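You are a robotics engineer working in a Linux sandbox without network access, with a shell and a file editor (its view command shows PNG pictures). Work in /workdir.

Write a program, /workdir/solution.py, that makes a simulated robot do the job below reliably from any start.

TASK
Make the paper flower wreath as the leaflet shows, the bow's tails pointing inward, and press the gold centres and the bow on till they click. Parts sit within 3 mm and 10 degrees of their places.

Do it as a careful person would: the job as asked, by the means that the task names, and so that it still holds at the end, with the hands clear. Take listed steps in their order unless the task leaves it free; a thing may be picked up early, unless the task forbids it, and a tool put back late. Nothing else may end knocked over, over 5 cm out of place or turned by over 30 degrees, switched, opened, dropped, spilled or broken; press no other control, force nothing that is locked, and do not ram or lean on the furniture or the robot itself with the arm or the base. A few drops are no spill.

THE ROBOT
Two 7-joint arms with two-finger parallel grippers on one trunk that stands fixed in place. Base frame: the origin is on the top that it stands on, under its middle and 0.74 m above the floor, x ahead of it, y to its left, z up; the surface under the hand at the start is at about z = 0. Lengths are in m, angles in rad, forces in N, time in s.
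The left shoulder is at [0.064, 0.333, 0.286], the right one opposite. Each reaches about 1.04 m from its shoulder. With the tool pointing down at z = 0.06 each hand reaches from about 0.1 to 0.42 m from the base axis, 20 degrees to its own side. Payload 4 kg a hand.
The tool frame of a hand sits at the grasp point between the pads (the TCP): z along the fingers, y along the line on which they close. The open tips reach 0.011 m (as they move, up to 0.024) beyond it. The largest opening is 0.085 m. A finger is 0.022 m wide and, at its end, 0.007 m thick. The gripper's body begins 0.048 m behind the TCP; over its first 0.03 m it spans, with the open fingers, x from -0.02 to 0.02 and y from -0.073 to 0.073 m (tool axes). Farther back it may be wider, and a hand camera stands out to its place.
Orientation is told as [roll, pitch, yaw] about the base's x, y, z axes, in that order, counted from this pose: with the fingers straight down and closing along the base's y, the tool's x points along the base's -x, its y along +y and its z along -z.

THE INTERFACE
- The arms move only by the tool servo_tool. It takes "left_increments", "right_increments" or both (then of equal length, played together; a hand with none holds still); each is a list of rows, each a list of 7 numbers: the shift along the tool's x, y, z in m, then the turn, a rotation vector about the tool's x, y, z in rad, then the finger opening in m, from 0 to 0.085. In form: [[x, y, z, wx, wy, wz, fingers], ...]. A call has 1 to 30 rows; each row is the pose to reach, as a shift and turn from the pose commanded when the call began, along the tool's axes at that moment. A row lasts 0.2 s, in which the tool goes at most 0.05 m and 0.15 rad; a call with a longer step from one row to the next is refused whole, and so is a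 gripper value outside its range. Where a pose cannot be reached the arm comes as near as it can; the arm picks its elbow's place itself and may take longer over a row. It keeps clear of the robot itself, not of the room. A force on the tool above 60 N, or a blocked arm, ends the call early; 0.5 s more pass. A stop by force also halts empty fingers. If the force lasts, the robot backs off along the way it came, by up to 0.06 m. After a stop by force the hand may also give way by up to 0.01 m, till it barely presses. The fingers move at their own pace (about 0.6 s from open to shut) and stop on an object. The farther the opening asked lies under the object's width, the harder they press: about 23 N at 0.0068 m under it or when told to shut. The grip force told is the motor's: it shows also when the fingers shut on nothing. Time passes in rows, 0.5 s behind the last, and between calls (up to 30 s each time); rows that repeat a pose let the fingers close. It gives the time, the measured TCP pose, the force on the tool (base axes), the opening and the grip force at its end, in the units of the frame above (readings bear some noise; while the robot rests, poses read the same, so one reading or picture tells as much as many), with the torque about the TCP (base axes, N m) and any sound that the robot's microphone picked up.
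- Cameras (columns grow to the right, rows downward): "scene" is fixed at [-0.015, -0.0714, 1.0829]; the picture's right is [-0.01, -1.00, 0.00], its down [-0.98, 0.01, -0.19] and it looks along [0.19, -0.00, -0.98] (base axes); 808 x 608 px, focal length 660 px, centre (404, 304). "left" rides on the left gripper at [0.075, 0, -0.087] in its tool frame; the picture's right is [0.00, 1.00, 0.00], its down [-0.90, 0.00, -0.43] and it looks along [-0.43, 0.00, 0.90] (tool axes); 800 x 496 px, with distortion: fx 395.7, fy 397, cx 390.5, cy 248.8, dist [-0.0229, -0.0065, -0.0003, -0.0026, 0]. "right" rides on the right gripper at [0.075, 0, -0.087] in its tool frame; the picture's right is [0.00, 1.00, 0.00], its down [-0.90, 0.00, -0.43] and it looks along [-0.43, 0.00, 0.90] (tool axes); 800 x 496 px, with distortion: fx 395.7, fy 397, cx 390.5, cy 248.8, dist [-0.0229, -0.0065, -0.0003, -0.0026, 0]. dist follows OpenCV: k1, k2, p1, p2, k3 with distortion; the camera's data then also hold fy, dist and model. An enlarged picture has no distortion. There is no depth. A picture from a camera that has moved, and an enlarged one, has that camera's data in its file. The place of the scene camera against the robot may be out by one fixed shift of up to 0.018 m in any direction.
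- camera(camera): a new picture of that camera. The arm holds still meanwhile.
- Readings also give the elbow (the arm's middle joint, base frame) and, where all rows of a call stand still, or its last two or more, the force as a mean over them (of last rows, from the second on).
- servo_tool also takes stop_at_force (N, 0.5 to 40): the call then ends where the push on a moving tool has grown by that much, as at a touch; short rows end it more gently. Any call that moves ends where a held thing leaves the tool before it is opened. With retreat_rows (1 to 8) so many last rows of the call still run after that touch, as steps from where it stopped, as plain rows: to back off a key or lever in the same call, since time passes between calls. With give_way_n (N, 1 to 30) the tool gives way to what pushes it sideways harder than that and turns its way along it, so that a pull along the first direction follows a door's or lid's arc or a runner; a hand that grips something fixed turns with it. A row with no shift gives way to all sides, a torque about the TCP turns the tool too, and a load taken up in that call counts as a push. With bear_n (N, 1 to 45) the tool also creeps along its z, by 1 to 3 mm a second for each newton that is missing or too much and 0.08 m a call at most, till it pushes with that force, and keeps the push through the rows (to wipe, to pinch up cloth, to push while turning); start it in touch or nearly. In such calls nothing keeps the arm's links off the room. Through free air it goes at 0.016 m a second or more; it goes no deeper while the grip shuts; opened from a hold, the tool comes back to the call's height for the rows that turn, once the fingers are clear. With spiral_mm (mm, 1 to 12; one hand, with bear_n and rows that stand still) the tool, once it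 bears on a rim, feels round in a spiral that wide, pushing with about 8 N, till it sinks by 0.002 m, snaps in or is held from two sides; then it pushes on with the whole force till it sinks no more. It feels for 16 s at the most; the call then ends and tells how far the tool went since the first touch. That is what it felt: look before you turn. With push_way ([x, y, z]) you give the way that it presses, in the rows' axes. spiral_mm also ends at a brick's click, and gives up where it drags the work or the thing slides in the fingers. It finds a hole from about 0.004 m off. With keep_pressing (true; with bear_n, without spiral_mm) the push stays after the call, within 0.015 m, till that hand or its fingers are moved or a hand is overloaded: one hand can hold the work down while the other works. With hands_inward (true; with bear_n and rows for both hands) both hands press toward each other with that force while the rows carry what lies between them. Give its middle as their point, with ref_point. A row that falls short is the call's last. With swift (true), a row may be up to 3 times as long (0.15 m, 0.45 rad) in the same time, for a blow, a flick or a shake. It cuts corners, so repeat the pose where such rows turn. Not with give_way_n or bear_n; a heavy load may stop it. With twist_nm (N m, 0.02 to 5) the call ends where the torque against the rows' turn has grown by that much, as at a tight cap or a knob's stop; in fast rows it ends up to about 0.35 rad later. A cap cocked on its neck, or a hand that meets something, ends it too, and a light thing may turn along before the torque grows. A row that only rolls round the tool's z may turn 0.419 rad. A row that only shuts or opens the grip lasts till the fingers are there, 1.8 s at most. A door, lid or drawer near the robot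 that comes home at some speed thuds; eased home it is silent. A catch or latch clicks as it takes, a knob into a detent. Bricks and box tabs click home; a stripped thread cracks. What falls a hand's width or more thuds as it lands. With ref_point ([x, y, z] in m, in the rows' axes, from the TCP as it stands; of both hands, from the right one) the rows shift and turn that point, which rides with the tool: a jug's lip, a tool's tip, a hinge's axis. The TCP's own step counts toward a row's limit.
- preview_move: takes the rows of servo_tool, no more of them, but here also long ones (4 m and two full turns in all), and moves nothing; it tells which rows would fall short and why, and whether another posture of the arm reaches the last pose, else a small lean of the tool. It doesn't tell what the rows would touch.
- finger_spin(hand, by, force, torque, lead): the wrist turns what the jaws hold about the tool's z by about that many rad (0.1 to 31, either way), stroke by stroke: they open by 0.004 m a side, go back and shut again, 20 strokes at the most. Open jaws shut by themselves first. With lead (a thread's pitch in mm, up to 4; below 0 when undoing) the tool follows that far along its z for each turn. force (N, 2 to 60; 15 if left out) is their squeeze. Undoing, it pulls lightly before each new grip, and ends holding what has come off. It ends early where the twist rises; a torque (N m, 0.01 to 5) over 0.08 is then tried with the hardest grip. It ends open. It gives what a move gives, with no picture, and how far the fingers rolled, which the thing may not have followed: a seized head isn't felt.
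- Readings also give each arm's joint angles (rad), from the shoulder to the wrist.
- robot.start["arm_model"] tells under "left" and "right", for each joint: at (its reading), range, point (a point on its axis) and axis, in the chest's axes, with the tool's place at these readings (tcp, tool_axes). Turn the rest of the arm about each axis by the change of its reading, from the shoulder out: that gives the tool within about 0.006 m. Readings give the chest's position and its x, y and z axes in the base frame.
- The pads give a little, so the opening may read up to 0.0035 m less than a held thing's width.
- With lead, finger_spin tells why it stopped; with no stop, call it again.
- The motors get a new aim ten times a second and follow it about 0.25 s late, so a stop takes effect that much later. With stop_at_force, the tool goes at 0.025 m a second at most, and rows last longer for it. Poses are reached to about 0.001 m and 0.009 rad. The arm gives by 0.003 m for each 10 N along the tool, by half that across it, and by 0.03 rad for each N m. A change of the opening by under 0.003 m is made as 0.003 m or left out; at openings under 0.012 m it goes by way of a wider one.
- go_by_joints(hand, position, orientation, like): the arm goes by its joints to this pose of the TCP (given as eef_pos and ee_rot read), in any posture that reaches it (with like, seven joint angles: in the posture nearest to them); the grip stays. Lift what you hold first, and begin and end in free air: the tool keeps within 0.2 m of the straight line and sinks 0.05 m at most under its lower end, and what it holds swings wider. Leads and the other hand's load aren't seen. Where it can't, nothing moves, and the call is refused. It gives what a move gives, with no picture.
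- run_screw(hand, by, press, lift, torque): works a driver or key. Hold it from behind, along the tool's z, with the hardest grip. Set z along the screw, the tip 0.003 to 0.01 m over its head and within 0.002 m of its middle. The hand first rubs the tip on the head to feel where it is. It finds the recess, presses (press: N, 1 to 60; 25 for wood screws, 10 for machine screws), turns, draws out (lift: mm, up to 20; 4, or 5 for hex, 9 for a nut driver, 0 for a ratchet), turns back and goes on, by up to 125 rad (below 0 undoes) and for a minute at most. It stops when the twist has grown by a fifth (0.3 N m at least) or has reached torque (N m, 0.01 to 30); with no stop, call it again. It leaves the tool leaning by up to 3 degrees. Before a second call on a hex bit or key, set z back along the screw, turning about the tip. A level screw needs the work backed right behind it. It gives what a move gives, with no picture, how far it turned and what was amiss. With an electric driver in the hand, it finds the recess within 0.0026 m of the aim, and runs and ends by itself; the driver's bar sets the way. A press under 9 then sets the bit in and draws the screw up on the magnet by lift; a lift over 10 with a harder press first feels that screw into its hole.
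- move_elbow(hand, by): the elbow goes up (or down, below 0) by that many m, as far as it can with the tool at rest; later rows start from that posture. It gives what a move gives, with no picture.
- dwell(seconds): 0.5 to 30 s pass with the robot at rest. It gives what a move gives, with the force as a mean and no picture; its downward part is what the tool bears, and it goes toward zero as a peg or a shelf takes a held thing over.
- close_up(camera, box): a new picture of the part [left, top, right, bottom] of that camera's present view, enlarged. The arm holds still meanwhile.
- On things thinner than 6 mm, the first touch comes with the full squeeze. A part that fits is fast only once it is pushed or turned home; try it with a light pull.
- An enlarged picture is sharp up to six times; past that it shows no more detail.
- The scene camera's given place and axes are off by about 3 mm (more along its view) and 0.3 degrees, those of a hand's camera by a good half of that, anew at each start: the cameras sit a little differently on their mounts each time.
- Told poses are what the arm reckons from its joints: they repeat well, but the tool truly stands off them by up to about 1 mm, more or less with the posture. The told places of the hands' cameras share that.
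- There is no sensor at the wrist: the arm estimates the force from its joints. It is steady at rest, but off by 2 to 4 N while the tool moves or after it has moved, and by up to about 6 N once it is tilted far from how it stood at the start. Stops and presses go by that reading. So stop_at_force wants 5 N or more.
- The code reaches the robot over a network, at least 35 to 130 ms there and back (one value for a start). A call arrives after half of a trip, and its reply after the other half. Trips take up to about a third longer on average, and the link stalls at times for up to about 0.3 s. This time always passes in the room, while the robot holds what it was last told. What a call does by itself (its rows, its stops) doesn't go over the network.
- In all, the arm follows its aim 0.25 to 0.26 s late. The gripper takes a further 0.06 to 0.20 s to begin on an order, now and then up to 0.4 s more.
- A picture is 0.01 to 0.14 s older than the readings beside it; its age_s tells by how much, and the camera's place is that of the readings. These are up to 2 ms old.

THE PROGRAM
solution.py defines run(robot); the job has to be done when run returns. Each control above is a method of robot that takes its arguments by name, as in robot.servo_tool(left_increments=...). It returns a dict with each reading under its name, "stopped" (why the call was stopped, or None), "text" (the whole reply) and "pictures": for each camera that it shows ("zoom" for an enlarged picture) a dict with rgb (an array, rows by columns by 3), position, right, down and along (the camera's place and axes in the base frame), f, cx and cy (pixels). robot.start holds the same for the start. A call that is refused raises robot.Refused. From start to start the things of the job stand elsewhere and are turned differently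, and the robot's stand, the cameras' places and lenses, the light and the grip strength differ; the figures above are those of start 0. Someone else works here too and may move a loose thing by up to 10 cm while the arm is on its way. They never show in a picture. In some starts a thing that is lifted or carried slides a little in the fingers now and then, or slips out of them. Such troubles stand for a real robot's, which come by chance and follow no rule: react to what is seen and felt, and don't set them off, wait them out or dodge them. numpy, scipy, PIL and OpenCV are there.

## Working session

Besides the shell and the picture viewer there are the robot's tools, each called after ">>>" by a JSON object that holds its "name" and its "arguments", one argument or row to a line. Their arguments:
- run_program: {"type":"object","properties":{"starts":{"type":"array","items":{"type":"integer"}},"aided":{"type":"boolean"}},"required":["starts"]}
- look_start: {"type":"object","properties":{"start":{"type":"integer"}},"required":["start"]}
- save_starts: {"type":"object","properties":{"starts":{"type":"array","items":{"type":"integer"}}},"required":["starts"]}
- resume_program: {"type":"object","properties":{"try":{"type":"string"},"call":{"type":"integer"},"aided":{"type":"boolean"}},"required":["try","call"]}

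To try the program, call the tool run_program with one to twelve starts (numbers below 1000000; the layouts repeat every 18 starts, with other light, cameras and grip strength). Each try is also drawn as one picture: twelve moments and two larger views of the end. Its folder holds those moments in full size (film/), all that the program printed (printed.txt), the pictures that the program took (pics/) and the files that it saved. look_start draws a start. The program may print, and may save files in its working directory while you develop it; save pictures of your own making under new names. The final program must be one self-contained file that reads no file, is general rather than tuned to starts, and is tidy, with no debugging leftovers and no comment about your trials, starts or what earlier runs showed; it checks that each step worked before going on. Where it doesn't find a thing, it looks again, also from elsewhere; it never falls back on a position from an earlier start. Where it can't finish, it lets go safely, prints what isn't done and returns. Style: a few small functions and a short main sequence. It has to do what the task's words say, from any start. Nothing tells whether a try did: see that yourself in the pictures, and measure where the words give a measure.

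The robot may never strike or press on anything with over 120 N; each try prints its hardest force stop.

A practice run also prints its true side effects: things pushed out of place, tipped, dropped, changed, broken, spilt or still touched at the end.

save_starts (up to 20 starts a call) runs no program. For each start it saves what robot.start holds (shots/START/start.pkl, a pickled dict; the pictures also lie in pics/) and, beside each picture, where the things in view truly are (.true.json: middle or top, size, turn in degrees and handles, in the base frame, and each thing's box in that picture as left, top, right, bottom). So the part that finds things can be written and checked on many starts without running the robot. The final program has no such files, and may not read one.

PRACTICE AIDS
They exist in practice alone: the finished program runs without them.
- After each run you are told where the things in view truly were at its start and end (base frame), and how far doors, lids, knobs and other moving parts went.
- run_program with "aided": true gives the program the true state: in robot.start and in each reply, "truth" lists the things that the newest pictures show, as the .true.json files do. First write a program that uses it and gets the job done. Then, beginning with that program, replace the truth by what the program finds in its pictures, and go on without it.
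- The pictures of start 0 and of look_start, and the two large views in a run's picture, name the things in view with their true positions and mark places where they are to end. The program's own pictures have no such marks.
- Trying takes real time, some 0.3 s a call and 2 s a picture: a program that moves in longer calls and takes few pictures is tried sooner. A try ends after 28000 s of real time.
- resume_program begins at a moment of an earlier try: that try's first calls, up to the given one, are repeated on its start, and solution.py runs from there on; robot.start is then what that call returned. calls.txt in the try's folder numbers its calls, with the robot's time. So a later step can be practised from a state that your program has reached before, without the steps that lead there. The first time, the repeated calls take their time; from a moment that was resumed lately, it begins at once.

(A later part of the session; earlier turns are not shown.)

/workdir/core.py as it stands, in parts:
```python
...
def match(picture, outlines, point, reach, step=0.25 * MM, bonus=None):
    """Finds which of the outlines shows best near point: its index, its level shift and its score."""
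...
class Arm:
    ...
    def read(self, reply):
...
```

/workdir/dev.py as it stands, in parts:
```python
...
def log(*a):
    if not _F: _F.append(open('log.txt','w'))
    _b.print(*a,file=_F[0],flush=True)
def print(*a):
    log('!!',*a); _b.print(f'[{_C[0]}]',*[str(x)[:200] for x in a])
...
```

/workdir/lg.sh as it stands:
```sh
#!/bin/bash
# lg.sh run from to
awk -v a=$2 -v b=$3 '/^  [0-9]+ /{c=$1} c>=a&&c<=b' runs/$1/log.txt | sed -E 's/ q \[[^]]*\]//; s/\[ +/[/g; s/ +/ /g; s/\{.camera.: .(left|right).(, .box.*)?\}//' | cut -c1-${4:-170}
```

>>> {"name": "run_program", "arguments": {
  "starts": [21,26,30],
  "aided": true
}}

```text
start 21: the program ran to its end; ended at 571 s after 374 calls; force stops 0; side effects: none; picture: runs/024_start21/film.png
truly, at the start (base frame, m): wreath ring middle [0.285, 0.049, 0.012], turned -82.0 degrees; leaf rosette middle [0.276, 0.221, 0.005], turned -149.0 degrees; large white flower middle [0.114, -0.049, 0.004], turned 41.0 degrees; small white flower middle [0.416, 0.337, 0.003], turned 0.0 degrees; leaf rosette middle [0.202, -0.169, 0.005], turned -79.0 degrees; large red flower middle [0.175, 0.248, 0.004], turned 116.0 degrees; small red flower middle [0.339, -0.134, 0.003], turned 18.0 degrees; leaf rosette middle [0.262, 0.312, 0.005], turned 51.0 degrees; large blue flower middle [0.092, -0.201, 0.004], turned 101.0 degrees; small blue flower middle [0.361, 0.208, 0.003], turned 107.0 degrees; gold flower centre middle [0.352, 0.357, 0.006], turned -24.0 degrees; gold flower centre middle [0.369, 0.31, 0.006], turned 155.0 degrees; gold flower centre middle [0.359, -0.197, 0.006], turned 142.0 degrees; purple paper bow middle [0.087, 0.084, 0.006], turned -47.0 degrees; wreath leaflet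 middle [0.53, 0.095, 0.133], turned -90.0 degrees
truly, at the end (base frame, m): wreath ring middle [0.285, 0.049, 0.012], turned -82.0 degrees; leaf rosette middle [0.24, 0.121, 0.016], turned 156.0 degrees; large white flower middle [0.114, -0.049, 0.004], turned 41.0 degrees; small white flower middle [0.416, 0.337, 0.003], turned 0.0 degrees; leaf rosette middle [0.202, -0.169, 0.005], turned -79.0 degrees; large red flower middle [0.175, 0.248, 0.004], turned 116.0 degrees; small red flower middle [0.339, -0.134, 0.003], turned 18.0 degrees; leaf rosette middle [-0.057, -0.073, 0.005], turned -58.0 degrees; large blue flower middle [0.092, -0.201, 0.004], turned 101.0 degrees; small blue flower middle [0.361, 0.208, 0.003], turned 107.0 degrees; gold flower centre middle [0.352, 0.357, 0.006], turned -24.0 degrees; gold flower centre middle [0.369, 0.31, 0.006], turned 155.0 degrees; gold flower centre middle [0.359, -0.197, 0.006], turned 142.0 degrees; purple paper bow middle [0.087, 0.084, 0.006], turned -47.0 degrees; wreath leaflet middle [0.53, 0.095, 0.133], turned -90.0 degrees
[16] Trouble with the green leaf: it is not where it was seen.
[22] Trouble with the green leaf: it is not where it was seen.
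[32] drop ('leaf', 'white') 0.3 [10. -8.]
[33] Trouble with the green leaf: the part left the fingers.
[37] slide leaf  r 82 (243.0,119.4,13.0) yaw -23.3 tilt 32.2 
[81] Trouble with the green leaf: the part left the fingers.
[85] slide leaf  r 29 (313.9,54.4,1.1) yaw 8.8 tilt 9.2 
[95] slide leaf  r 29 (313.3,54.6,0.9) yaw 10.1 tilt 8.5 
[104] slide leaf  r 28 (312.4,54.6,0.9) yaw 11.2 tilt 7.6 
[113] slide leaf  r 27 (311.3,54.8,0.5) yaw 12.7 tilt 6.4 
[122] slide leaf  r 27 (310.8,55.1,0.5) yaw 13.6 tilt 6.1 
[131] slide leaf  r 26 (310.2,55.0,0.5) yaw 15.1 tilt 5.6 
[140] slide leaf  r 26 (309.7,55.0,0.6) yaw 15.6 tilt 5.2 
[149] slide leaf  r 24 (308.6,54.7,0.2) yaw 16.2 tilt 4.2 
[158] slide leaf  r 23 (307.4,54.2,0.3) yaw 16.6 tilt 3.5 
[167] slide leaf  r 21 (305.2,53.9,0.5) yaw 16.5 tilt 2.3 
[176] slide leaf  r 10 (294.9,51.3,0.1) yaw 17.0 tilt 0.1 
[217] Trouble with the green leaf: its peg is not to be seen.
[304] Trouble with the green leaf: its peg is not to be seen.
[371] Trouble with the green leaf: no arm can get there.
[371] Trouble with the green leaf: no arm can get there.
[374] Stopped: the green leaf could not be put on.
[374] Not done: the green leaf on the white peg.
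[374] Not done: the green leaf on the red peg.
[374] Not done: the green leaf on the blue peg.
[374] Not done: the white large on the white peg.
[374] Not done: the red large on the red peg.
[374] Not done: the blue large on the blue peg.
[374] Not done: the white small on the white peg.
[374] Not done: the red small on the red peg.
[374] Not done: the blue small on the blue peg.
[374] Not done: the gold centre on the white peg.
[374] Not done: the gold centre on the red peg.
[374] Not done: the gold centre on the blue peg.
[374] Not done: the purple bow on the bow peg.

start 26: the program ran to its end; ended at 571 s after 408 calls; force stops 0; side effects: none; picture: runs/024_start26/film.png
truly, at the start (base frame, m): wreath ring middle [0.33, -0.156, 0.012], turned -91.0 degrees; leaf rosette middle [0.484, 0.209, 0.005], turned -78.0 degrees; large white flower middle [0.214, -0.332, 0.004], turned -68.0 degrees; small white flower middle [0.367, 0.227, 0.003], turned -90.0 degrees; leaf rosette middle [0.123, -0.047, 0.005], turned 15.0 degrees; large red flower middle [0.437, 0.116, 0.004], turned 62.0 degrees; small red flower middle [0.141, -0.234, 0.003], turned 134.0 degrees; leaf rosette middle [0.297, 0.009, 0.005], turned -157.0 degrees; large blue flower middle [0.367, -0.445, 0.004], turned 63.0 degrees; small blue flower middle [0.317, 0.143, 0.003], turned -15.0 degrees; gold flower centre middle [0.379, 0.024, 0.006], turned 74.0 degrees; gold flower centre middle [0.148, 0.048, 0.006], turned -21.0 degrees; gold flower centre middle [0.209, -0.451, 0.006], turned -31.0 degrees; purple paper bow middle [0.075, -0.17, 0.006], turned -8.0 degrees; wreath leaflet middle [0.604, -0.141, 0.133], turned -90.0 degrees; blue snowflake t-shirt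 middle [0.376, -0.796, 0.024], its own corners (two of the hem, then the upper outer ends) [[0.353, -0.781, 0.002], [0.298, -0.754, 0.003], [0.314, -0.738, 0.004], [0.444, -0.819, 0.001]], the middle of its top edge [0.342, -0.681, 0.002], 26% lying open
truly, at the end (base frame, m): wreath ring middle [0.33, -0.154, 0.012], turned -92.0 degrees; leaf rosette middle [0.248, -0.174, 0.015], turned -172.0 degrees; large white flower middle [0.214, -0.332, 0.004], turned -68.0 degrees; small white flower middle [0.367, 0.227, 0.003], turned -90.0 degrees; leaf rosette middle [0.221, -0.123, 0.006], turned 47.0 degrees; large red flower middle [0.437, 0.116, 0.004], turned 62.0 degrees; small red flower middle [0.141, -0.234, 0.003], turned 134.0 degrees; leaf rosette middle [0.308, -0.087, 0.014], turned -153.0 degrees; large blue flower middle [0.367, -0.445, 0.004], turned 63.0 degrees; small blue flower middle [0.317, 0.143, 0.003], turned -15.0 degrees; gold flower centre middle [0.379, 0.024, 0.006], turned 74.0 degrees; gold flower centre middle [0.148, 0.048, 0.006], turned -21.0 degrees; gold flower centre middle [0.209, -0.451, 0.006], turned -31.0 degrees; purple paper bow middle [0.075, -0.17, 0.006], turned -8.0 degrees; wreath leaflet middle [0.604, -0.141, 0.133], turned -90.0 degrees
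[21] drop ('leaf', 'white') 0.0 [0. 0.]
[22] Trouble with the green leaf: the part left the fingers.
[27] slide leaf  r 71 (308.7,-87.3,9.3) yaw 12.5 tilt 0.2 twist
[37] slide leaf  r 70 (309.1,-88.0,9.4) yaw 20.5 tilt 0.2 twist
[57] drop ('leaf', 'red') 0.3 [  2. -12.]
[58] Trouble with the green leaf: the part left the fingers.
[62] slide leaf  r 81 (249.6,-145.7,13.5) yaw -29.0 tilt 29.8 
[83] Trouble with the green leaf: the fingers did not close on it.
[87] Trouble with the green leaf: it is not where it was seen.
[119] Trouble with the green leaf: its peg is not to be seen.
[156] Trouble with the green leaf: its peg is not to be seen.
[193] Trouble with the green leaf: its peg is not to be seen.
[230] Trouble with the green leaf: its peg is not to be seen.
[267] Trouble with the green leaf: its peg is not to be seen.
[312] Trouble with the green leaf: it is not on its peg.
[316] slide leaf  r 73 (257.1,-168.0,14.4) yaw -28.3 tilt 26.0 twist
[326] slide leaf  r 74 (256.6,-168.9,13.8) yaw -29.8 tilt 23.6 twist
[335] slide leaf  r 74 (256.6,-169.3,13.2) yaw 29.3 tilt 22.4 twist
[345] slide leaf  r 74 (256.0,-170.0,12.6) yaw 29.4 tilt 21.3 
[358] slide leaf  r 105 (232.2,-131.6,0.0) yaw -24.0 tilt 0.0 
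[367] slide leaf  r 115 (224.8,-124.0,2.2) yaw -8.8 tilt 11.1 
[376] slide leaf  r 115 (224.4,-124.0,2.2) yaw -9.9 tilt 10.5 
[385] slide leaf  r 116 (223.8,-123.8,2.2) yaw -11.0 tilt 9.9 
[394] slide leaf  r 116 (223.1,-123.9,2.0) yaw -11.9 tilt 9.0 
[403] slide leaf  r 117 (222.5,-124.0,2.4) yaw -13.1 tilt 8.6 
[408] Stopped: the green leaf could not be put on.
[408] Not done: the green leaf on the red peg.
[408] Not done: the green leaf on the blue peg.
[408] Not done: the white large on the white peg.
[408] Not done: the red large on the red peg.
[408] Not done: the blue large on the blue peg.
[408] Not done: the white small on the white peg.
[408] Not done: the red small on the red peg.
[408] Not done: the blue small on the blue peg.
[408] Not done: the gold centre on the white peg.
[408] Not done: the gold centre on the red peg.
[408] Not done: the gold centre on the blue peg.
[408] Not done: the purple bow on the bow peg.

start 30: the program ran to its end; ended at 553 s after 290 calls; force stops 0; side effects: none; picture: runs/024_start30/film.png
truly, at the start (base frame, m): wreath ring middle [0.277, 0.092, 0.012], turned -88.0 degrees; leaf rosette middle [0.065, 0.211, 0.005], turned -68.0 degrees; large white flower middle [0.358, -0.149, 0.004], turned 146.0 degrees; small white flower middle [0.264, 0.299, 0.003], turned -146.0 degrees; leaf rosette middle [0.078, -0.095, 0.005], turned -167.0 degrees; large red flower middle [0.408, 0.334, 0.004], turned -2.0 degrees; small red flower middle [0.142, -0.17, 0.003], turned 42.0 degrees; leaf rosette middle [0.16, 0.269, 0.005], turned 75.0 degrees; large blue flower middle [0.324, -0.059, 0.004], turned 154.0 degrees; small blue flower middle [0.298, 0.46, 0.003], turned 18.0 degrees; gold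 flower centre middle [0.139, 0.177, 0.006], turned -114.0 degrees; gold flower centre middle [0.325, 0.256, 0.006], turned 18.0 degrees; gold flower centre middle [0.251, -0.096, 0.006], turned 76.0 degrees; purple paper bow middle [0.243, -0.05, 0.006], turned -1.0 degrees; wreath leaflet middle [0.556, 0.082, 0.133], turned -89.0 degrees
truly, at the end (base frame, m): wreath ring middle [0.277, 0.093, 0.012], turned -88.0 degrees; leaf rosette middle [0.251, 0.159, 0.015], turned -87.0 degrees; large white flower middle [0.358, -0.149, 0.004], turned 146.0 degrees; small white flower middle [0.264, 0.299, 0.003], turned -146.0 degrees; leaf rosette middle [0.161, 0.114, 0.005], turned -129.0 degrees; large red flower middle [0.408, 0.334, 0.004], turned -2.0 degrees; small red flower middle [0.142, -0.17, 0.003], turned 42.0 degrees; leaf rosette middle [0.211, 0.142, 0.014], turned 72.0 degrees; large blue flower middle [0.324, -0.059, 0.004], turned 154.0 degrees; small blue flower middle [0.298, 0.46, 0.003], turned 18.0 degrees; gold flower centre middle [0.139, 0.176, 0.006], turned -114.0 degrees; gold flower centre middle [0.325, 0.256, 0.006], turned 18.0 degrees; gold flower centre middle [0.251, -0.096, 0.006], turned 76.0 degrees; purple paper bow middle [0.243, -0.05, 0.006], turned -1.0 degrees; wreath leaflet middle [0.556, 0.082, 0.133], turned -89.0 degrees
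[19] Trouble with the green leaf: the fingers did not close on it.
[23] Trouble with the green leaf: it is not where it was seen.
[46] drop ('leaf', 'white') 1.0 [ -5. -15.]
[47] Trouble with the green leaf: the part left the fingers.
[51] slide leaf  r 73 (216.7,135.7,8.6) yaw -27.1 tilt 0.3 
[112] drop ('leaf', 'red') 0.7 [ -9. -19.]
[113] Trouble with the green leaf: the part left the fingers.
[117] slide leaf  r 107 (171.1,110.2,1.8) yaw 25.4 tilt 14.3 
[130] slide leaf  r 108 (169.7,109.6,1.4) yaw 27.9 tilt 14.3 
[139] slide leaf  r 108 (169.7,109.7,1.2) yaw 27.8 tilt 16.4 
[149] slide leaf  r 108 (169.7,111.0,1.2) yaw -25.1 tilt 13.7 
[158] slide leaf  r 109 (168.7,110.5,1.1) yaw -25.4 tilt 12.7 
[167] slide leaf  r 108 (169.8,110.3,1.1) yaw -26.7 tilt 14.2 
[176] slide leaf  r 109 (168.4,108.4,1.1) yaw 28.7 tilt 12.8 
[185] slide leaf  r 110 (167.7,109.6,0.8) yaw -27.3 tilt 11.6 
[194] slide leaf  r 110 (167.6,108.7,1.0) yaw -29.1 tilt 11.5 
[203] slide leaf  r 109 (168.4,109.7,0.9) yaw -24.3 tilt 12.3 
[212] slide leaf  r 109 (168.6,109.9,1.3) yaw -23.0 tilt 12.5 
[221] slide leaf  r 109 (168.4,110.1,1.1) yaw -20.3 tilt 12.2 
[230] slide leaf  r 110 (167.7,110.2,0.8) yaw -18.0 tilt 11.6 
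[239] slide leaf  r 111 (166.7,111.2,0.8) yaw -14.6 tilt 9.2 
[248] slide leaf  r 112 (166.1,111.7,0.5) yaw -12.7 tilt 8.2 
[257] slide leaf  r 113 (165.4,112.1,0.7) yaw -12.1 tilt 8.0 
[266] slide leaf  r 115 (163.4,112.8,0.4) yaw -11.1 tilt 6.1 
[276] slide leaf  r 116 (162.4,113.2,0.3) yaw -9.9 tilt 5.5 
[285] slide leaf  r 117 (161.6,113.4,0.4) yaw -9.5 tilt 4.4 
[290] Stopped: the green leaf could not be put on.
[290] Not done: the green leaf on the red peg.
[290] Not done: the green leaf on the blue peg.
[290] Not done: the white large on the white peg.
[290] Not done: the red large on the red peg.
[290] Not done: the blue large on the blue peg.
[290] Not done: the white small on the white peg.
[290] Not done: the red small on the red peg.
[290] Not done: the blue small on the blue peg.
[290] Not done: the gold centre on the white peg.
[290] Not done: the gold centre on the red peg.
[290] Not done: the gold centre on the blue peg.
[290] Not done: the purple bow on the bow peg.
```

```bash
cd /workdir && ./lg.sh 024_start21 33 58 230; echo; ./lg.sh 024_start21 76 104 230
```

```text
 33 t68 se l [239.4 116.7 75.2] [-12.1 3.5 157.4] w 56.8 g 0.0 F [-1.8, 0.1, 0.6] 
!! Trouble with the green leaf: the part left the fingers.
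 34 t70 go l [239.1 116.5 243.5] [-0.2 0. 150.1] w 56.8 g 0.0 F [-0.2, -0.5, -0.2] 
 way left cost 0.2 clear [241.244 102.956 181.015] 
 35 camera 
 36 close_up 
 37 close_up 
 rough (241.2,120.9,8.0) yaw -24.0 tilt 20.0 -> (241.8,120.5,8.0) yaw -24.0 tilt 20.0 0.43
 exact (243.0,119.4,13.0) yaw -23.3 tilt 32.2 1.0
 rough (241.2,120.9,8.0) yaw -24.0 tilt 20.0 -> (238.7,122.6,8.0) yaw -24.0 tilt 20.0 0.32
!! slide leaf r 82 (243.0,119.4,13.0) yaw -23.3 tilt 32.2 
 38 t76 go l [360.2 328.5 419.8] [0. -0.1 -179.9] w 56.8 g 0.1 F [-0.3, -1.9, -0.2] 
 39 t78 se r [360.5 -329. 420.2] [0.1 -0.1 -180. ] w 0.0 g 28.8 F [-0.7, -0.5, -0.1] 
 40 t82 go r [242.8 119.2 74.9] [0. -0.1 -149.5] w 0.0 g 29.0 F [0.0, -0.7, 0.5] 
 way right cost 0.3 clear [134.891 92.261 88.107] 
 41 t83 se r [242.9 119.6 53.8] [-0.1 0. -149.6] w 0.0 g 29.1 F [-0.4, 0.0, 0.4] 
 42 t85 se r [242.6 120.3 43.3] [-0.1 0. -149.5] w 0.0 g 28.8 F [-0.6, 1.5, 0.3] {'stopped': "stopped in row 8 (right hand): the force on the tool changed by as much as was asked; the commanded pose now lies on the row's line, as 
 43 t91 se r [211.9 172. 23.6] [0.1 -0.1 -149.5] w 0.0 g 29.0 F [0.7, -2.8, 4.1] 
 44 t94 se r [211.6 172.6 73.6] [-0.1 0. -149.5] w 0.0 g 29.0 F [-0.5, -0.8, -0.7] 
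 45 t96 go r [210.9 173.1 243.9] [0.2 0. -150. ] w 0.0 g 28.9 F [-0.2, -0.7, -0.5] 
 way right cost 0.1 clear [265.747 88.009 86.738] 
 46 camera 
 47 close_up 
 48 close_up 
 rough (235.1,153.6,8.0) yaw -18.0 tilt 20.0 -> (234.7,153.4,8.0) yaw -15.0 tilt 20.0 0.16
 exact (235.7,155.6,19.9) yaw -16.5 tilt 22.4 0.0
 rough (235.1,153.6,8.0) yaw -18.0 tilt 20.0 -> (231.5,152.0,8.0) yaw -6.0 tilt 20.0 0.1
 49 close_up 
 rough (234.9,154.1,8.0) yaw -21.0 tilt 20.0 -> (234.5,153.8,8.0) yaw -18.0 tilt 20.0 0.16
 exact (233.6,151.2,-2.0) yaw -17.1 tilt 13.0 0.0
 rough (234.9,154.1,8.0) yaw -21.0 tilt 20.0 -> (237.1,150.7,8.0) yaw -21.0 tilt 20.0 0.12
 50 close_up 
 rough (236.8,151.7,8.0) yaw -18.0 tilt 20.0 -> (238.9,152.5,8.0) yaw -24.0 tilt 20.0 0.15
 exact (238.7,153.1,11.1) yaw -25.1 tilt 16.1 0.0
 rough (236.8,151.7,8.0) yaw -18.0 tilt 20.0 -> (236.9,154.4,8.0) yaw -21.0 tilt 20.0 0.1
 51 close_up 
 rough (234.7,153.4,8.0) yaw -21.0 tilt 20.0 -> (235.1,153.3,8.0) yaw -21.0 tilt 20.0 0.15
 exact (236.0,156.5,18.2) yaw -20.7 tilt 16.6 0.0
 rough (234.7,153.4,8.0) yaw -21.0 tilt 20.0 -> (230.7,152.4,8.0) yaw -3.0 tilt 20.0 0.1
 52 t101 se r [211.1 173.2 243. ] [0.2 0. -150. ] w 61.2 g 0.1 F [-0.8, -0.6, 0.6] 
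 53 t104 go r [262. 310.8 74.7] [-0.1 0. -129.1] w 60.8 g 0.1 F [0.7, -1.8, 0.9] 
 way right cost 1.0 clear [111.822 108.088 16.598] width 0.0507 direct True
 54 camera 
 rough (262.1,310.4,0.0) yaw -9.0 tilt 0.0 -> (261.7,310.8,0.0) yaw -9.0 tilt 0.0 0.75
 55 close_up 
 rough (261.7,310.8,0.0) yaw -9.0 tilt 0.0 -> (261.5,310.9,0.0) yaw -9.0 tilt 0.0 0.8
 exact (261.4,310.7,-0.2) yaw -8.7 tilt 0.2 1.0
 rough (261.7,310.8,0.0) yaw -9.0 tilt 0.0 -> (260.4,309.2,0.0) yaw -9.0 tilt 0.0 0.36
 56 t106 se r [261.2 310.8 41.9] [-0.1 0. -128.6] w 61.2 g 0.1 F [0.4, -0.9, -0.8] 
 57 t108 se r [261.2 310.5 21.7] [-0.1 0. -128.6] w 60.8 g 0.0 F [0.5, 0.0, 0.0] 
 58 t109 se r [261.2 310.5 21.8] [-0.1 0. -128.6] w 50.8 g 9.7 F [0.5, -0.1, 0.3] 

 76 t128 go r [286.2 47.3 240.6] [0. 0.2 -89.9] w 50.4 g 8.5 F [0.8, 0.0, -0.1] 
 way right cost 0.1 clear [192.818 74.986 140.609] 
 77 camera 
 78 t130 go r [286. 47.8 234.7] [-0.1 0.1 -89.9] w 50.4 g 9.1 F [-1.0, 0.0, -0.1] 
 way right cost 0.0 clear [190.432 75.223 142.276] 
 79 camera 
 80 close_up 
 ring (285.0,48.5,0.0) yaw -82.5 tilt 0.0 0.50298953
 81 t132 go r [282.6 57.6 197. ] [-0.2 0. -88. ] w 46.8 g 0.0 F [-0.1, -0.1, -0.8] {'stopped': 'stopped (right hand): the held thing left the tool; the commanded pose is now the measured one', 'heard': 'thud', 'stopped (right hand
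!! Trouble with the green leaf: the part left the fingers.
 82 t133 go r [282.7 57.6 242.9] [-0.1 0.2 -89.8] w 47.2 g 0.1 F [-0.3, -0.5, -0.9] 
 way right cost 0.0 clear [197.238 75.818 131.833] 
 83 camera 
 rough (309.0,53.0,0.0) yaw 0.0 tilt 0.0 -> (313.0,54.0,0.0) yaw 9.0 tilt 0.0 0.76
 84 close_up 
 85 close_up 
 rough (312.7,56.1,8.0) yaw 9.0 tilt 0.0 -> (312.5,56.1,8.0) yaw 9.0 tilt 0.0 0.73
 exact (313.9,54.4,1.1) yaw 8.8 tilt 9.2 1.0
 rough (312.7,56.1,8.0) yaw 9.0 tilt 0.0 -> (312.2,57.4,8.0) yaw 6.0 tilt 0.0 0.5
!! slide leaf r 29 (313.9,54.4,1.1) yaw 8.8 tilt 9.2 
 86 t137 se r [282.7 57.6 242.9] [-0.1 0.2 -89.8] w 0.0 g 28.9 F [-0.2, -0.4, -1.1] 
 87 t139 go r [314.1 54.4 75.1] [-0.1 0. -78.6] w 0.0 g 29.4 F [-0.2, -1.5, 1.1] 
 way right cost 0.1 clear [82.476 86.233 149.225] 
 88 t141 se r [313.9 54.1 42.1] [-0.1 0. -78.6] w 0.0 g 29.2 F [-0.3, -0.2, 0.0] 
 89 t143 se r [313.8 54.6 29.8] [-0.1 0. -78.6] w 0.0 g 28.8 F [0.5, -1.2, 2.5] {'stopped': "stopped in row 10 (right hand): the force on the tool changed by as much as was asked; the commanded pose now lies on the row's line, as 
 90 t147 se r [285.1 48.8 25. ] [0. 0. -78.5] w 0.0 g 28.8 F [1.7, 0.5, 4.1] 
 91 t149 se r [285.1 48.5 73.7] [-0.1 0. -78.6] w 0.0 g 29.5 F [0.1, -1.5, -0.4] 
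 92 t151 go r [285.1 48.6 243.6] [0.2 0.3 -89.9] w 0.0 g 29.2 F [0.9, 0.5, -0.5] 
 way right cost 0.1 clear [210.866 74.879 139.463] 
 93 camera 
 rough (307.7,53.1,0.0) yaw 0.0 tilt 0.0 -> (312.6,54.1,0.0) yaw 9.0 tilt 0.0 0.78
 94 close_up 
 95 close_up 
 rough (311.7,56.4,8.0) yaw 9.0 tilt 0.0 -> (311.8,55.9,8.0) yaw 9.0 tilt 0.0 0.76
 exact (313.3,54.6,0.9) yaw 10.1 tilt 8.5 1.0
 rough (311.7,56.4,8.0) yaw 9.0 tilt 0.0 -> (311.5,57.2,8.0) yaw 9.0 tilt 0.0 0.5
!! slide leaf r 29 (313.3,54.6,0.9) yaw 10.1 tilt 8.5 
 96 t156 go r [312.9 54.9 74.5] [0. -0.1 -77.7] w 0.0 g 29.4 F [-0.6, -0.3, 1.9] 
 way right cost 0.1 clear [83.084 86.252 149.229] 
 97 t157 se r [313.5 54.5 41.7] [0. -0.1 -77.8] w 0.0 g 28.9 F [-0.3, 0.5, 1.8] 
 98 t159 se r [313.2 54.9 29.7] [0. -0.1 -77.8] w 0.0 g 28.8 F [-0.2, 0.2, 1.9] {'stopped': "stopped in row 9 (right hand): the force on the tool changed by as much as was asked; the commanded pose now lies on the row's line, as f
 99 t163 se r [284.8 48.9 24.7] [0. -0.1 -77.8] w 0.0 g 29.3 F [2.8, 0.3, 3.3] 
 100 t165 se r [284.9 48.6 74. ] [0. -0.1 -77.8] w 0.0 g 29.0 F [-1.2, -0.2, -0.4] 
 101 t167 go r [285.2 48.3 243.3] [0.2 0.2 -90. ] w 0.0 g 29.2 F [-1.3, 0.0, 0.4] 
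 way right cost 0.1 clear [210.866 74.879 139.463] 
 102 camera 
 rough (307.3,53.5,0.0) yaw 0.0 tilt 0.0 -> (311.8,54.0,0.0) yaw 9.0 tilt 0.0 0.76
 103 close_up 
 104 close_up 
 rough (311.3,56.4,8.0) yaw 9.0 tilt 0.0 -> (311.0,56.1,8.0) yaw 12.0 tilt 0.0 0.72
 exact (312.4,54.6,0.9) yaw 11.2 tilt 7.6 1.0
 rough (311.3,56.4,8.0) yaw 9.0 tilt 0.0 -> (311.0,57.4,8.0) yaw 9.0 tilt 0.0 0.49
!! slide leaf r 28 (312.4,54.6,0.9) yaw 11.2 tilt 7.6 
```

```bash
cd /workdir && ./lg.sh 024_start30 10 24 200; echo; ./lg.sh 024_start30 113 135 230; ./lg.sh 024_start26 76 88 200
```

```text
 10 camera {'camera': 'scene'}
leaflet (462.0,78.0,0.0) yaw 1.0 tilt 0.0 1.1564416
 rough (408.8,333.4,0.0) yaw 0.0 tilt 0.0 -> (406.9,332.2,0.0) yaw -3.0 tilt 0.0 0.67
 rough (141.8,-168.2,0.0) yaw 0.0 tilt 0.0 -> (141.7,-167.7,0.0) yaw -18.0 tilt 0.0 0.65
 rough (242.5,-41.0,0.0) yaw 0.0 tilt 0.0 -> (242.4,-40.5,0.0) yaw -0.0 tilt 0.0 0.73
 rough (323.5,-58.7,0.0) yaw 0.0 tilt 0.0 -> (323.4,-58.2,0.0) yaw -27.0 tilt 0.0 0.63
 rough (298.5,458.5,0.0) yaw 0.0 tilt 0.0 -> (298.3,457.8,0.0) yaw 18.0 tilt 0.0 0.5
 rough (161.4,268.6,0.0) yaw 0.0 tilt 0.0 -> (161.2,268.0,0.0) yaw 15.0 tilt 0.0 0.6
 rough (78.0,-94.0,0.0) yaw 0.0 tilt 0.0 -> (77.6,-94.1,0.0) yaw 12.0 tilt 0.0 0.68
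 rough (67.0,211.0,0.0) yaw 0.0 tilt 0.0 -> (66.3,210.2,0.0) yaw -9.0 tilt 0.0 0.66
 rough (139.7,176.3,0.0) yaw 0.0 tilt 0.0 -> (139.9,175.9,0.0) yaw 0.0 tilt 0.0 0.8
 rough (357.9,-148.1,0.0) yaw 0.0 tilt 0.0 -> (356.1,-147.5,0.0) yaw 24.0 tilt 0.0 0.64
 rough (264.3,297.9,0.0) yaw 0.0 tilt 0.0 -> (263.5,297.0,0.0) yaw -27.0 tilt 0.0 0.6
=== STEP ('leaf', 'green', 'white') ['rela407,332', 'resm142,-168', 'pubo242,-41', 'blla323,-58', 'blsm298,458', 'grle161,268', 'grle78,-94', 'grle66,210', 'goce140,176', 'whla356,-147', 'whsm264,297'
 11 t31 se r [360. -328.7 420. ] [0. 0. -179.8] w 67.1 g 0.1 F [-0.2, -1.0, 0.1] 
 12 t34 go r [421.1 -3.9 284.4] [-3.6 -3.7 175.1] w 67.1 g 0.0 F [-0.5, -1.4, 0.7] 
 13 t37 go r [160.8 268.3 74.9] [0.2 -11.9 165.1] w 67.1 g 0.1 F [-1.7, -0.2, -1.4] 
 way right cost 6.3 clear [194.462 106.173 38.733] width 0.057 direct False
 14 camera 
 rough (161.2,268.0,0.0) yaw 15.0 tilt 0.0 -> (160.3,269.2,0.0) yaw 15.0 tilt 0.0 0.76
 15 close_up 
 rough (160.3,269.2,0.0) yaw 15.0 tilt 0.0 -> (160.0,269.6,0.0) yaw 15.0 tilt 0.0 0.77
 exact (160.0,269.6,0.1) yaw 15.2 tilt 0.2 1.0
 rough (160.3,269.2,0.0) yaw 15.0 tilt 0.0 -> (163.9,268.3,0.0) yaw 30.0 tilt 0.0 0.33
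 16 t39 se r [160.1 269. 42.8] [0.1 -11.9 165.1] w 67.1 g 0.1 F [-0.7, 0.0, -0.5] 
 17 t41 se r [160.1 269.7 22.6] [0.1 -11.9 165.1] w 67.1 g 0.0 F [-0.9, -0.4, -0.1] 
 18 t43 se r [160.1 269.7 22.7] [0.1 -11.9 165.1] w 53.0 g 0.1 F [-0.8, -0.5, -0.2] 
 19 t44 se r [160.1 269.7 22.6] [0.1 -11.9 165.1] w 67.1 g 0.2 F [-0.8, -0.6, -0.2] 
!! Trouble with the green leaf: the fingers did not close on it.
 20 t46 se r [159.9 269.4 74.8] [0.1 -11.9 165.1] w 67.1 g 0.1 F [-0.5, -0.6, -1.1] 
 21 t48 go r [159.9 269.4 74.7] [0.1 -11.9 165.1] w 67.1 g 0.0 F [-0.4, -0.6, -1.2] 
 way right cost 6.0 clear [195.37 106.335 36.958] width 0.057 direct False
 22 camera 
 rough (165.0,328.0,0.0) yaw 0.0 tilt 0.0 -> (167.4,325.2,0.0) yaw 18.0 tilt 0.0 0.68
 rough (160.0,269.6,0.1) yaw 15.2 tilt 0.0 -> (150.5,274.3,0.1) yaw 39.2 tilt 0.0 0.06
 23 close_up 
 rough (150.5,274.3,0.1) yaw 39.2 tilt 0.0 -> (150.1,277.5,0.1) yaw 30.2 tilt 0.0 0.05
 exact (152.0,277.4,2.5) yaw 29.4 tilt 3.4 0.0
 rough (150.5,274.3,0.1) yaw 39.2 tilt 0.0 -> (154.4,273.4,0.1) yaw 60.2 tilt 0.0 0.04
!! Trouble with the green leaf: it is not where it was seen.
 24 t50 go r [167.3 325.2 74.4] [-0.1 -6. 168.1] w 67.1 g 0.1 F [-0.7, -1.1, -0.5] 
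 way right cost 6.4 clear [199.801 111.847 18.077] width 0.057 direct False

 113 t196 se l [168.8 109.5 75.3] [-0.5 5.4 152. ] w 56.9 g 0.2 F [-1.0, 1.9, 0.4] 
!! Trouble with the green leaf: the part left the fingers.
 114 t200 go l [168.9 109. 243.1] [0.2 -0.1 -149.8] w 56.9 g 0.0 F [0.0, 0.3, -0.9] 
 way left cost 0.2 clear [325.889 216.108 121.223] 
 115 camera 
 116 close_up 
 117 close_up 
 rough (173.0,110.2,8.0) yaw 27.0 tilt 20.0 -> (172.7,110.3,8.0) yaw 27.0 tilt 20.0 0.63
 exact (171.1,110.2,1.8) yaw 25.4 tilt 14.3 1.0
 rough (173.0,110.2,8.0) yaw 27.0 tilt 20.0 -> (171.2,110.3,8.0) yaw 24.0 tilt 20.0 0.34
!! slide leaf r 107 (171.1,110.2,1.8) yaw 25.4 tilt 14.3 
 118 t206 go l [303.3 178.8 329.3] [0.2 0. -164.6] w 56.9 g 0.1 F [-1.1, -0.5, 0.0] 
 119 t209 go l [360.3 329.2 420. ] [-0.1 0.1 -179.8] w 56.9 g 0.1 F [-0.9, -0.1, -0.1] 
 120 t211 se r [360.3 -328.1 419.5] [0.1 0.2 179.9] w 0.0 g 34.4 F [-0.7, -0.3, -0.6] 
 121 t214 go r [385.7 -71.6 256.8] [1.5 0. -139.7] w 0.0 g 34.4 F [-0.9, -1.1, 0.8] 
 122 t216 go r [170.7 110.2 74.8] [0.1 -0.1 -99.4] w 0.0 g 35.0 F [0.0, -1.8, 0.1] 
 way right cost 0.3 clear [231.071 95.011 64.217] 
 123 t217 se r [170.8 109.6 42.9] [0. 0. -99.5] w 0.0 g 34.6 F [-0.3, -1.1, 1.3] 
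 124 t220 se r [170.5 110.3 30.7] [0. 0. -99.5] w 0.0 g 34.6 F [-0.8, -1.1, 1.7] {'stopped': "stopped in row 10 (right hand): the force on the tool changed by as much as was asked; the commanded pose now lies on the row's line, as
 125 t224 se r [134.9 116.4 23.8] [0.1 0. -99.5] w 0.0 g 34.2 F [-0.1, -1.0, 5.8] 
 126 t226 se r [134.3 116.6 73.1] [0. 0. -99.5] w 0.0 g 34.1 F [-0.3, -0.2, 0.1] 
 127 t228 go r [134.6 115.8 243.5] [0.1 0.1 -120.3] w 0.0 g 34.7 F [-0.8, -0.8, -1.3] 
 way right cost 0.1 clear [369.683 83.751 96.624] 
 128 camera 
 rough (167.0,109.0,0.0) yaw 0.0 tilt 0.0 -> (168.3,109.4,0.0) yaw 27.0 tilt 0.0 0.7
 129 close_up 
 130 close_up 
 rough (168.7,111.2,8.0) yaw 27.0 tilt 0.0 -> (168.6,111.5,8.0) yaw 27.0 tilt 0.0 0.62
 exact (169.7,109.6,1.4) yaw 27.9 tilt 14.3 1.0
 rough (168.7,111.2,8.0) yaw 27.0 tilt 0.0 -> (169.1,112.4,8.0) yaw 30.0 tilt 0.0 0.46
!! slide leaf r 108 (169.7,109.6,1.4) yaw 27.9 tilt 14.3 
 131 t234 go r [169.7 109.4 75. ] [-0.2 0. -99.2] w 0.0 g 33.9 F [-1.2, 0.6, 0.3] 
 way right cost 0.1 clear [232.26 94.985 63.325] 
 132 t235 se r [169.4 109.3 41.9] [-0.2 0.1 -99.3] w 0.0 g 34.4 F [-0.5, -1.2, -0.5] 
 133 t238 se r [169.6 109.8 30.4] [-0.2 0.1 -99.3] w 0.0 g 34.3 F [-1.3, -1.3, 1.8] {'stopped': "stopped in row 9 (right hand): the force on the tool changed by as much as was asked; the commanded pose now lies on the row's line, 
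 134 t242 se r [134.4 115.3 23.7] [-0.2 0. -99.3] w 0.0 g 34.8 F [0.3, -1.2, 2.9] 
 135 t244 se r [134.3 115.6 73.8] [-0.2 0.1 -99.3] w 0.0 g 34.7 F [-1.9, -0.7, 0.4] 
 76 t134 se l [187.7 -138.5 243.2] [0.2 0.1 -119.9] w 61.3 g 0.0 F [2.8, 0.9, -1.1] 
 77 t138 go l [481.6 207.2 75.2] [0. -0.2 -78. ] w 61.3 g 0.0 F [1.0, -0.7, -0.3] 
 way left cost 0.4 clear [107.717 65.862 270.443] width 0.0507 direct True
 78 camera 
 rough (481.0,206.8,0.0) yaw -18.0 tilt 0.0 -> (484.5,209.8,0.0) yaw -18.0 tilt 0.0 0.73
 79 close_up 
 rough (484.5,209.8,0.0) yaw -18.0 tilt 0.0 -> (484.2,209.7,0.0) yaw -18.0 tilt 0.0 0.76
 exact (484.2,210.2,1.0) yaw -18.0 tilt 0.2 1.0
 rough (484.5,209.8,0.0) yaw -18.0 tilt 0.0 -> (484.3,208.1,0.0) yaw -18.0 tilt 0.0 0.36
 80 t139 se l [484.1 210.4 43.1] [0. -0.1 -78. ] w 61.3 g 0.0 F [1.4, -0.6, 0.9] 
 81 t142 se l [484.3 209.9 23.2] [0. -0.1 -78. ] w 61.3 g 0.0 F [1.5, 0.8, 0.6] 
 82 t143 se l [484.3 209.9 23.2] [0. -0.1 -78. ] w 47.3 g 0.1 F [1.5, 0.9, 0.5] 
 83 t145 se l [484.3 209.9 23.1] [0. -0.1 -78. ] w 61.3 g 0.0 F [1.5, 0.8, 0.6] 
!! Trouble with the green leaf: the fingers did not close on it.
 84 t147 se l [483.8 210.2 75. ] [0. -0.1 -78. ] w 61.3 g 0.1 F [1.4, 1.0, -0.3] 
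 85 t148 go l [484. 210.1 74.9] [0. -0.1 -78. ] w 61.3 g 0.0 F [2.5, 1.2, -0.7] 
 way left cost 0.2 clear [109.513 65.581 270.762] width 0.0507 direct True
 86 camera 
 rough (500.7,122.2,0.0) yaw 0.0 tilt 0.0 -> (499.9,126.1,0.0) yaw -18.0 tilt 0.0 0.73
 rough (484.2,210.2,1.0) yaw -18.0 tilt 0.0 -> (485.6,215.5,1.0) yaw -30.0 tilt 0.0 0.05
 87 close_up 
 rough (485.6,215.5,1.0) yaw -30.0 tilt 0.0 -> (488.7,219.8,1.0) yaw -18.0 tilt 0.0 0.03
 exact (488.6,219.2,0.1) yaw -19.0 tilt 2.5 0.0
 rough (485.6,215.5,1.0) yaw -30.0 tilt 0.0 -> (484.5,212.4,1.0) yaw -42.0 tilt 0.0 0.04
!! Trouble with the green leaf: it is not where it was seen.
 88 t150 go l [499.6 126. 74.9] [0. 0. -78.] w 61.3 g 0.1 F [2.1, 1.4, 0.2] 
 way left cost 1.5 clear [33.485 72.428 264.688] width 0.0507 direct True
```

```bash
cd /workdir && python - <<'E'
import glob,re,os
for f in sorted(glob.glob('runs/0[12]*/log.txt')):
    L=open(f).read().splitlines(); step=None; ev=[]; last=''; prev=[]
    for l in L:
        if l.startswith('=== STEP'): step=re.findall(r"'(\w+)'",l)[:3]
        m=re.match(r'\s+slid ([\d.]+)',l)
        if m and float(m[1])>1.6: ev.append(f'{step[0]}:{m[1]}@{prev[-1].split()[0]}')
        if re.match(r'  \d+ t',l): prev.append(l)
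        if 'left the fingers' in l and not any('drop' in x for x in L): ev.append(f'LOST {step[0]} '+re.sub(r'\s+',' ',prev[-1])[:42])
    if ev: print(f.split('/')[1],ev)
E
```

```text
010_start1 ['bow:3.2@321', 'bow:3.4@325']
010_start10 ['bow:4.9@377', 'bow:4.3@381']
010_start2 ['bow:3.0@335', 'bow:3.1@339']
010_start3 ['bow:5.0@319', 'bow:2.8@323', 'bow:2.7@360', 'bow:3.1@364', 'bow:2.3@399', 'bow:2.9@403', 'bow:2.3@437', 'bow:3.2@441']
010_start4 ['bow:5.3@315', 'bow:3.4@319', 'bow:6.8@338', 'bow:1.8@389', 'bow:2.8@393', 'bow:2.2@426', 'bow:3.1@430', 'bow:3.0@467', 'bow:2.0@500', 'bow:2.9@504']
010_start6 ['bow:4.5@374', 'bow:2.7@378', 'bow:2.8@399', 'bow:2.4@456', 'bow:3.2@460', 'bow:2.8@538', 'bow:2.7@613', 'bow:3.5@617', 'bow:2.1@696', 'bow:2.5@771', 'bow:3.4@775', 'bow:2.3@850', 'bow:3.6@854', 'bow:2.2@932', 'bow:1.8@1007', 'bow:2.0@1011', 'bow:2.3@1086', 'bow:2.6@1090']
012_start11 ['bow:2.0@331']
012_start12 ['bow:2.5@330', 'bow:1.9@334']
012_start13 ['bow:2.0@317', 'bow:1.7@321']
012_start14 ['bow:2.2@329', 'bow:2.4@333']
012_start15 ['leaf:1.8@64']
012_start16 ['leaf:3.3@35']
012_start17 ['bow:2.0@297', 'bow:2.1@301']
012_start7 ['leaf:2.2@22', 'LOST small  150 t225 go r [291.1 -6. 75.2] [-0.2 -0.1']
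012_start8 ['small:1.7@192']
012_start9 ['leaf:2.0@42', 'leaf:2.6@62']Traceback (most recent call last):
  File "<stdin>", line 9, in <module>
TypeError: 'NoneType' object is not subscriptable
```

View /workdir/runs/024_start21/film.png

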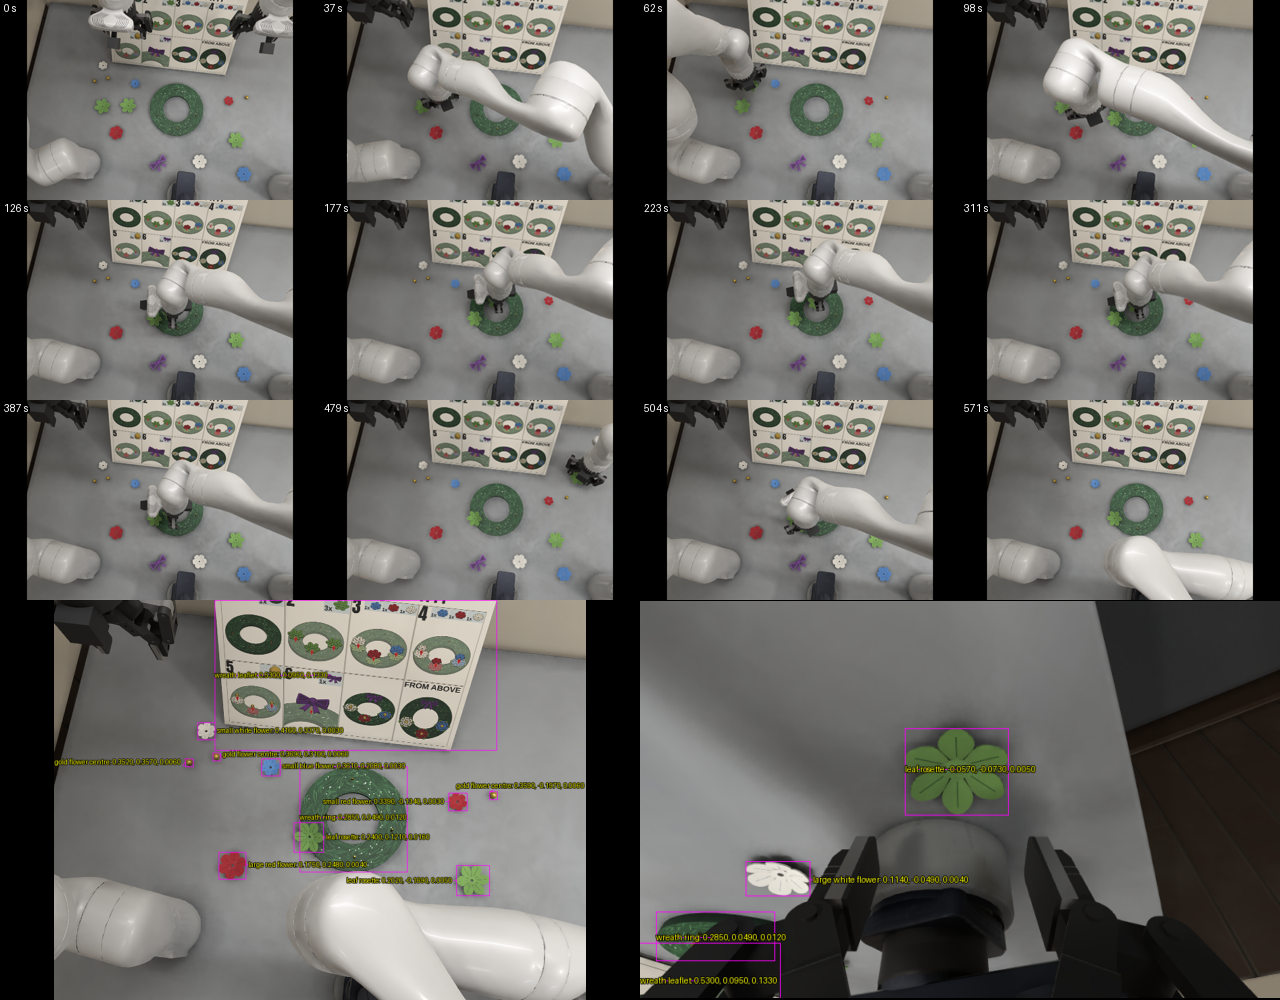

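```bash
cd /workdir && cat > slips.py <<'E'
import glob,re,os,sys
n=0
for f in sorted(glob.glob('runs/*/log.txt')):
    r=int(f.split('/')[1][:3])
    if r<int(sys.argv[1]): continue
    L=open(f).read().splitlines(); step=['?']; ev=[]; prev=[]
    if any('drop' in x for x in L): continue
    n+=any('=== STEP' in l for l in L)
    for l in L:
        if l.startswith('=== STEP'): step=re.findall(r"'(\w+)'",l)[:3]
        m=re.match(r'\s+slid ([\d.]+)',l)
        if m and float(m[1])>1.6: ev.append(f'{step[0]}:{m[1]}@{prev[-1].split()[0]}')
        if re.match(r'  \d+ t',l): prev.append(l)
        if 'left the fingers' in l: ev.append(f'LOST {step[0]} '+re.sub(r'\s+',' ',prev[-1])[:42])
    if ev: print(f.split('/')[1],ev)
print(n)
E
python slips.py 12
```

```text
012_start11 ['bow:2.0@331']
012_start12 ['bow:2.5@330', 'bow:1.9@334']
012_start13 ['bow:2.0@317', 'bow:1.7@321']
012_start14 ['bow:2.2@329', 'bow:2.4@333']
012_start15 ['leaf:1.8@64']
012_start16 ['leaf:3.3@35']
012_start17 ['bow:2.0@297', 'bow:2.1@301']
012_start7 ['leaf:2.2@22', 'LOST small  150 t225 go r [291.1 -6. 75.2] [-0.2 -0.1']
012_start8 ['small:1.7@192']
012_start9 ['leaf:2.0@42', 'leaf:2.6@62']
017_start1 ['LOST ?  65 t126 se r [406.1 263.3 74.9] [ 0. -24.', 'LOST ?  82 t153 se l [405.9 263.3 50.6] [ 0.2 -23']
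018_start1 ['LOST ?  47 t93 se l [420.9 261. 47.5] [ -0.1 -11.', 'LOST ?  129 t211 se l [359.9 222.3 54.2] [ 0. -11', 'LOST ?  173 t291 se l [280.4 161.8 51. ] [ 0. -12', 'LOST ?  189 t312 se l [281.3 162.4 48.3] [ 0. -11', 'LOST ?  205 t333 se l [282.5 162.4 50.8] [ 0. -12', 'LOST ?  221 t354 se l [281.7 162.1 52.9] [ 0.1 -1']
018_start4 ['LOST ?  187 t349 se r [292.3 120.1 48.5] [ 0. -11', 'LOST ?  203 t369 se r [292.9 120.3 62.5] [ 0. -11', 'LOST ?  227 t399 se r [295.3 114.7 55.7] [ 0. -11', 'LOST ?  243 t419 se r [297. 111.1 61.8] [ 0. -11.']
021_start1 ['LOST ?  154 t287 se l [382.3 200.1 60.9] [ 0. -8.', 'LOST ?  224 t403 se l [584.4 244.5 56.2] [-0.3 -8', 'LOST ?  239 t420 se l [583.9 245.7 50.3] [-0.2 -7']
021_start4 ['LOST ?  77 t158 se l [ 208.2 -195.3 56.1] [ 0. -7', 'LOST ?  279 t543 se l [364.6 142.4 50.9] [ -0.1 -', 'LOST ?  304 t591 se l [397.4 -10.8 34.6] [ 0.2 -3']
021_start9 ['LOST ?  311 t650 go r [ 385. -355.9 76.5] [-10.6 ']
022_start16 ['bow:2.4@330', 'bow:2.2@334']
022_start19 ['small:1.7@179', 'bow:2.1@316']
022_start21 ['LOST small  159 t269 go l [258. 67.6 74.9] [ 0.2 0.2 ', 'LOST small  239 t368 se l [260. 63.7 75. ] [ -21.8 6.']
022_start22 ['leaf:1.9@47']
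022_start23 ['leaf:2.3@33', 'leaf:2.3@59', 'leaf:1.8@93', 'bow:3.6@350']
022_start24 ['large:1.7@142', 'bow:2.0@323', 'bow:2.4@327']
022_start26 ['leaf:2.4@59', 'LOST small  159 t246 se l [306.6 -88.7 54.9] [-1. -0.']
022_start27 ['bow:2.2@354']
022_start28 ['leaf:1.8@22']
022_start29 ['leaf:2.0@21', 'leaf:4.1@43', 'leaf:1.9@86', 'bow:5.4@391', 'bow:2.5@395']
022_start7 ['bow:1.7@321']
24
```

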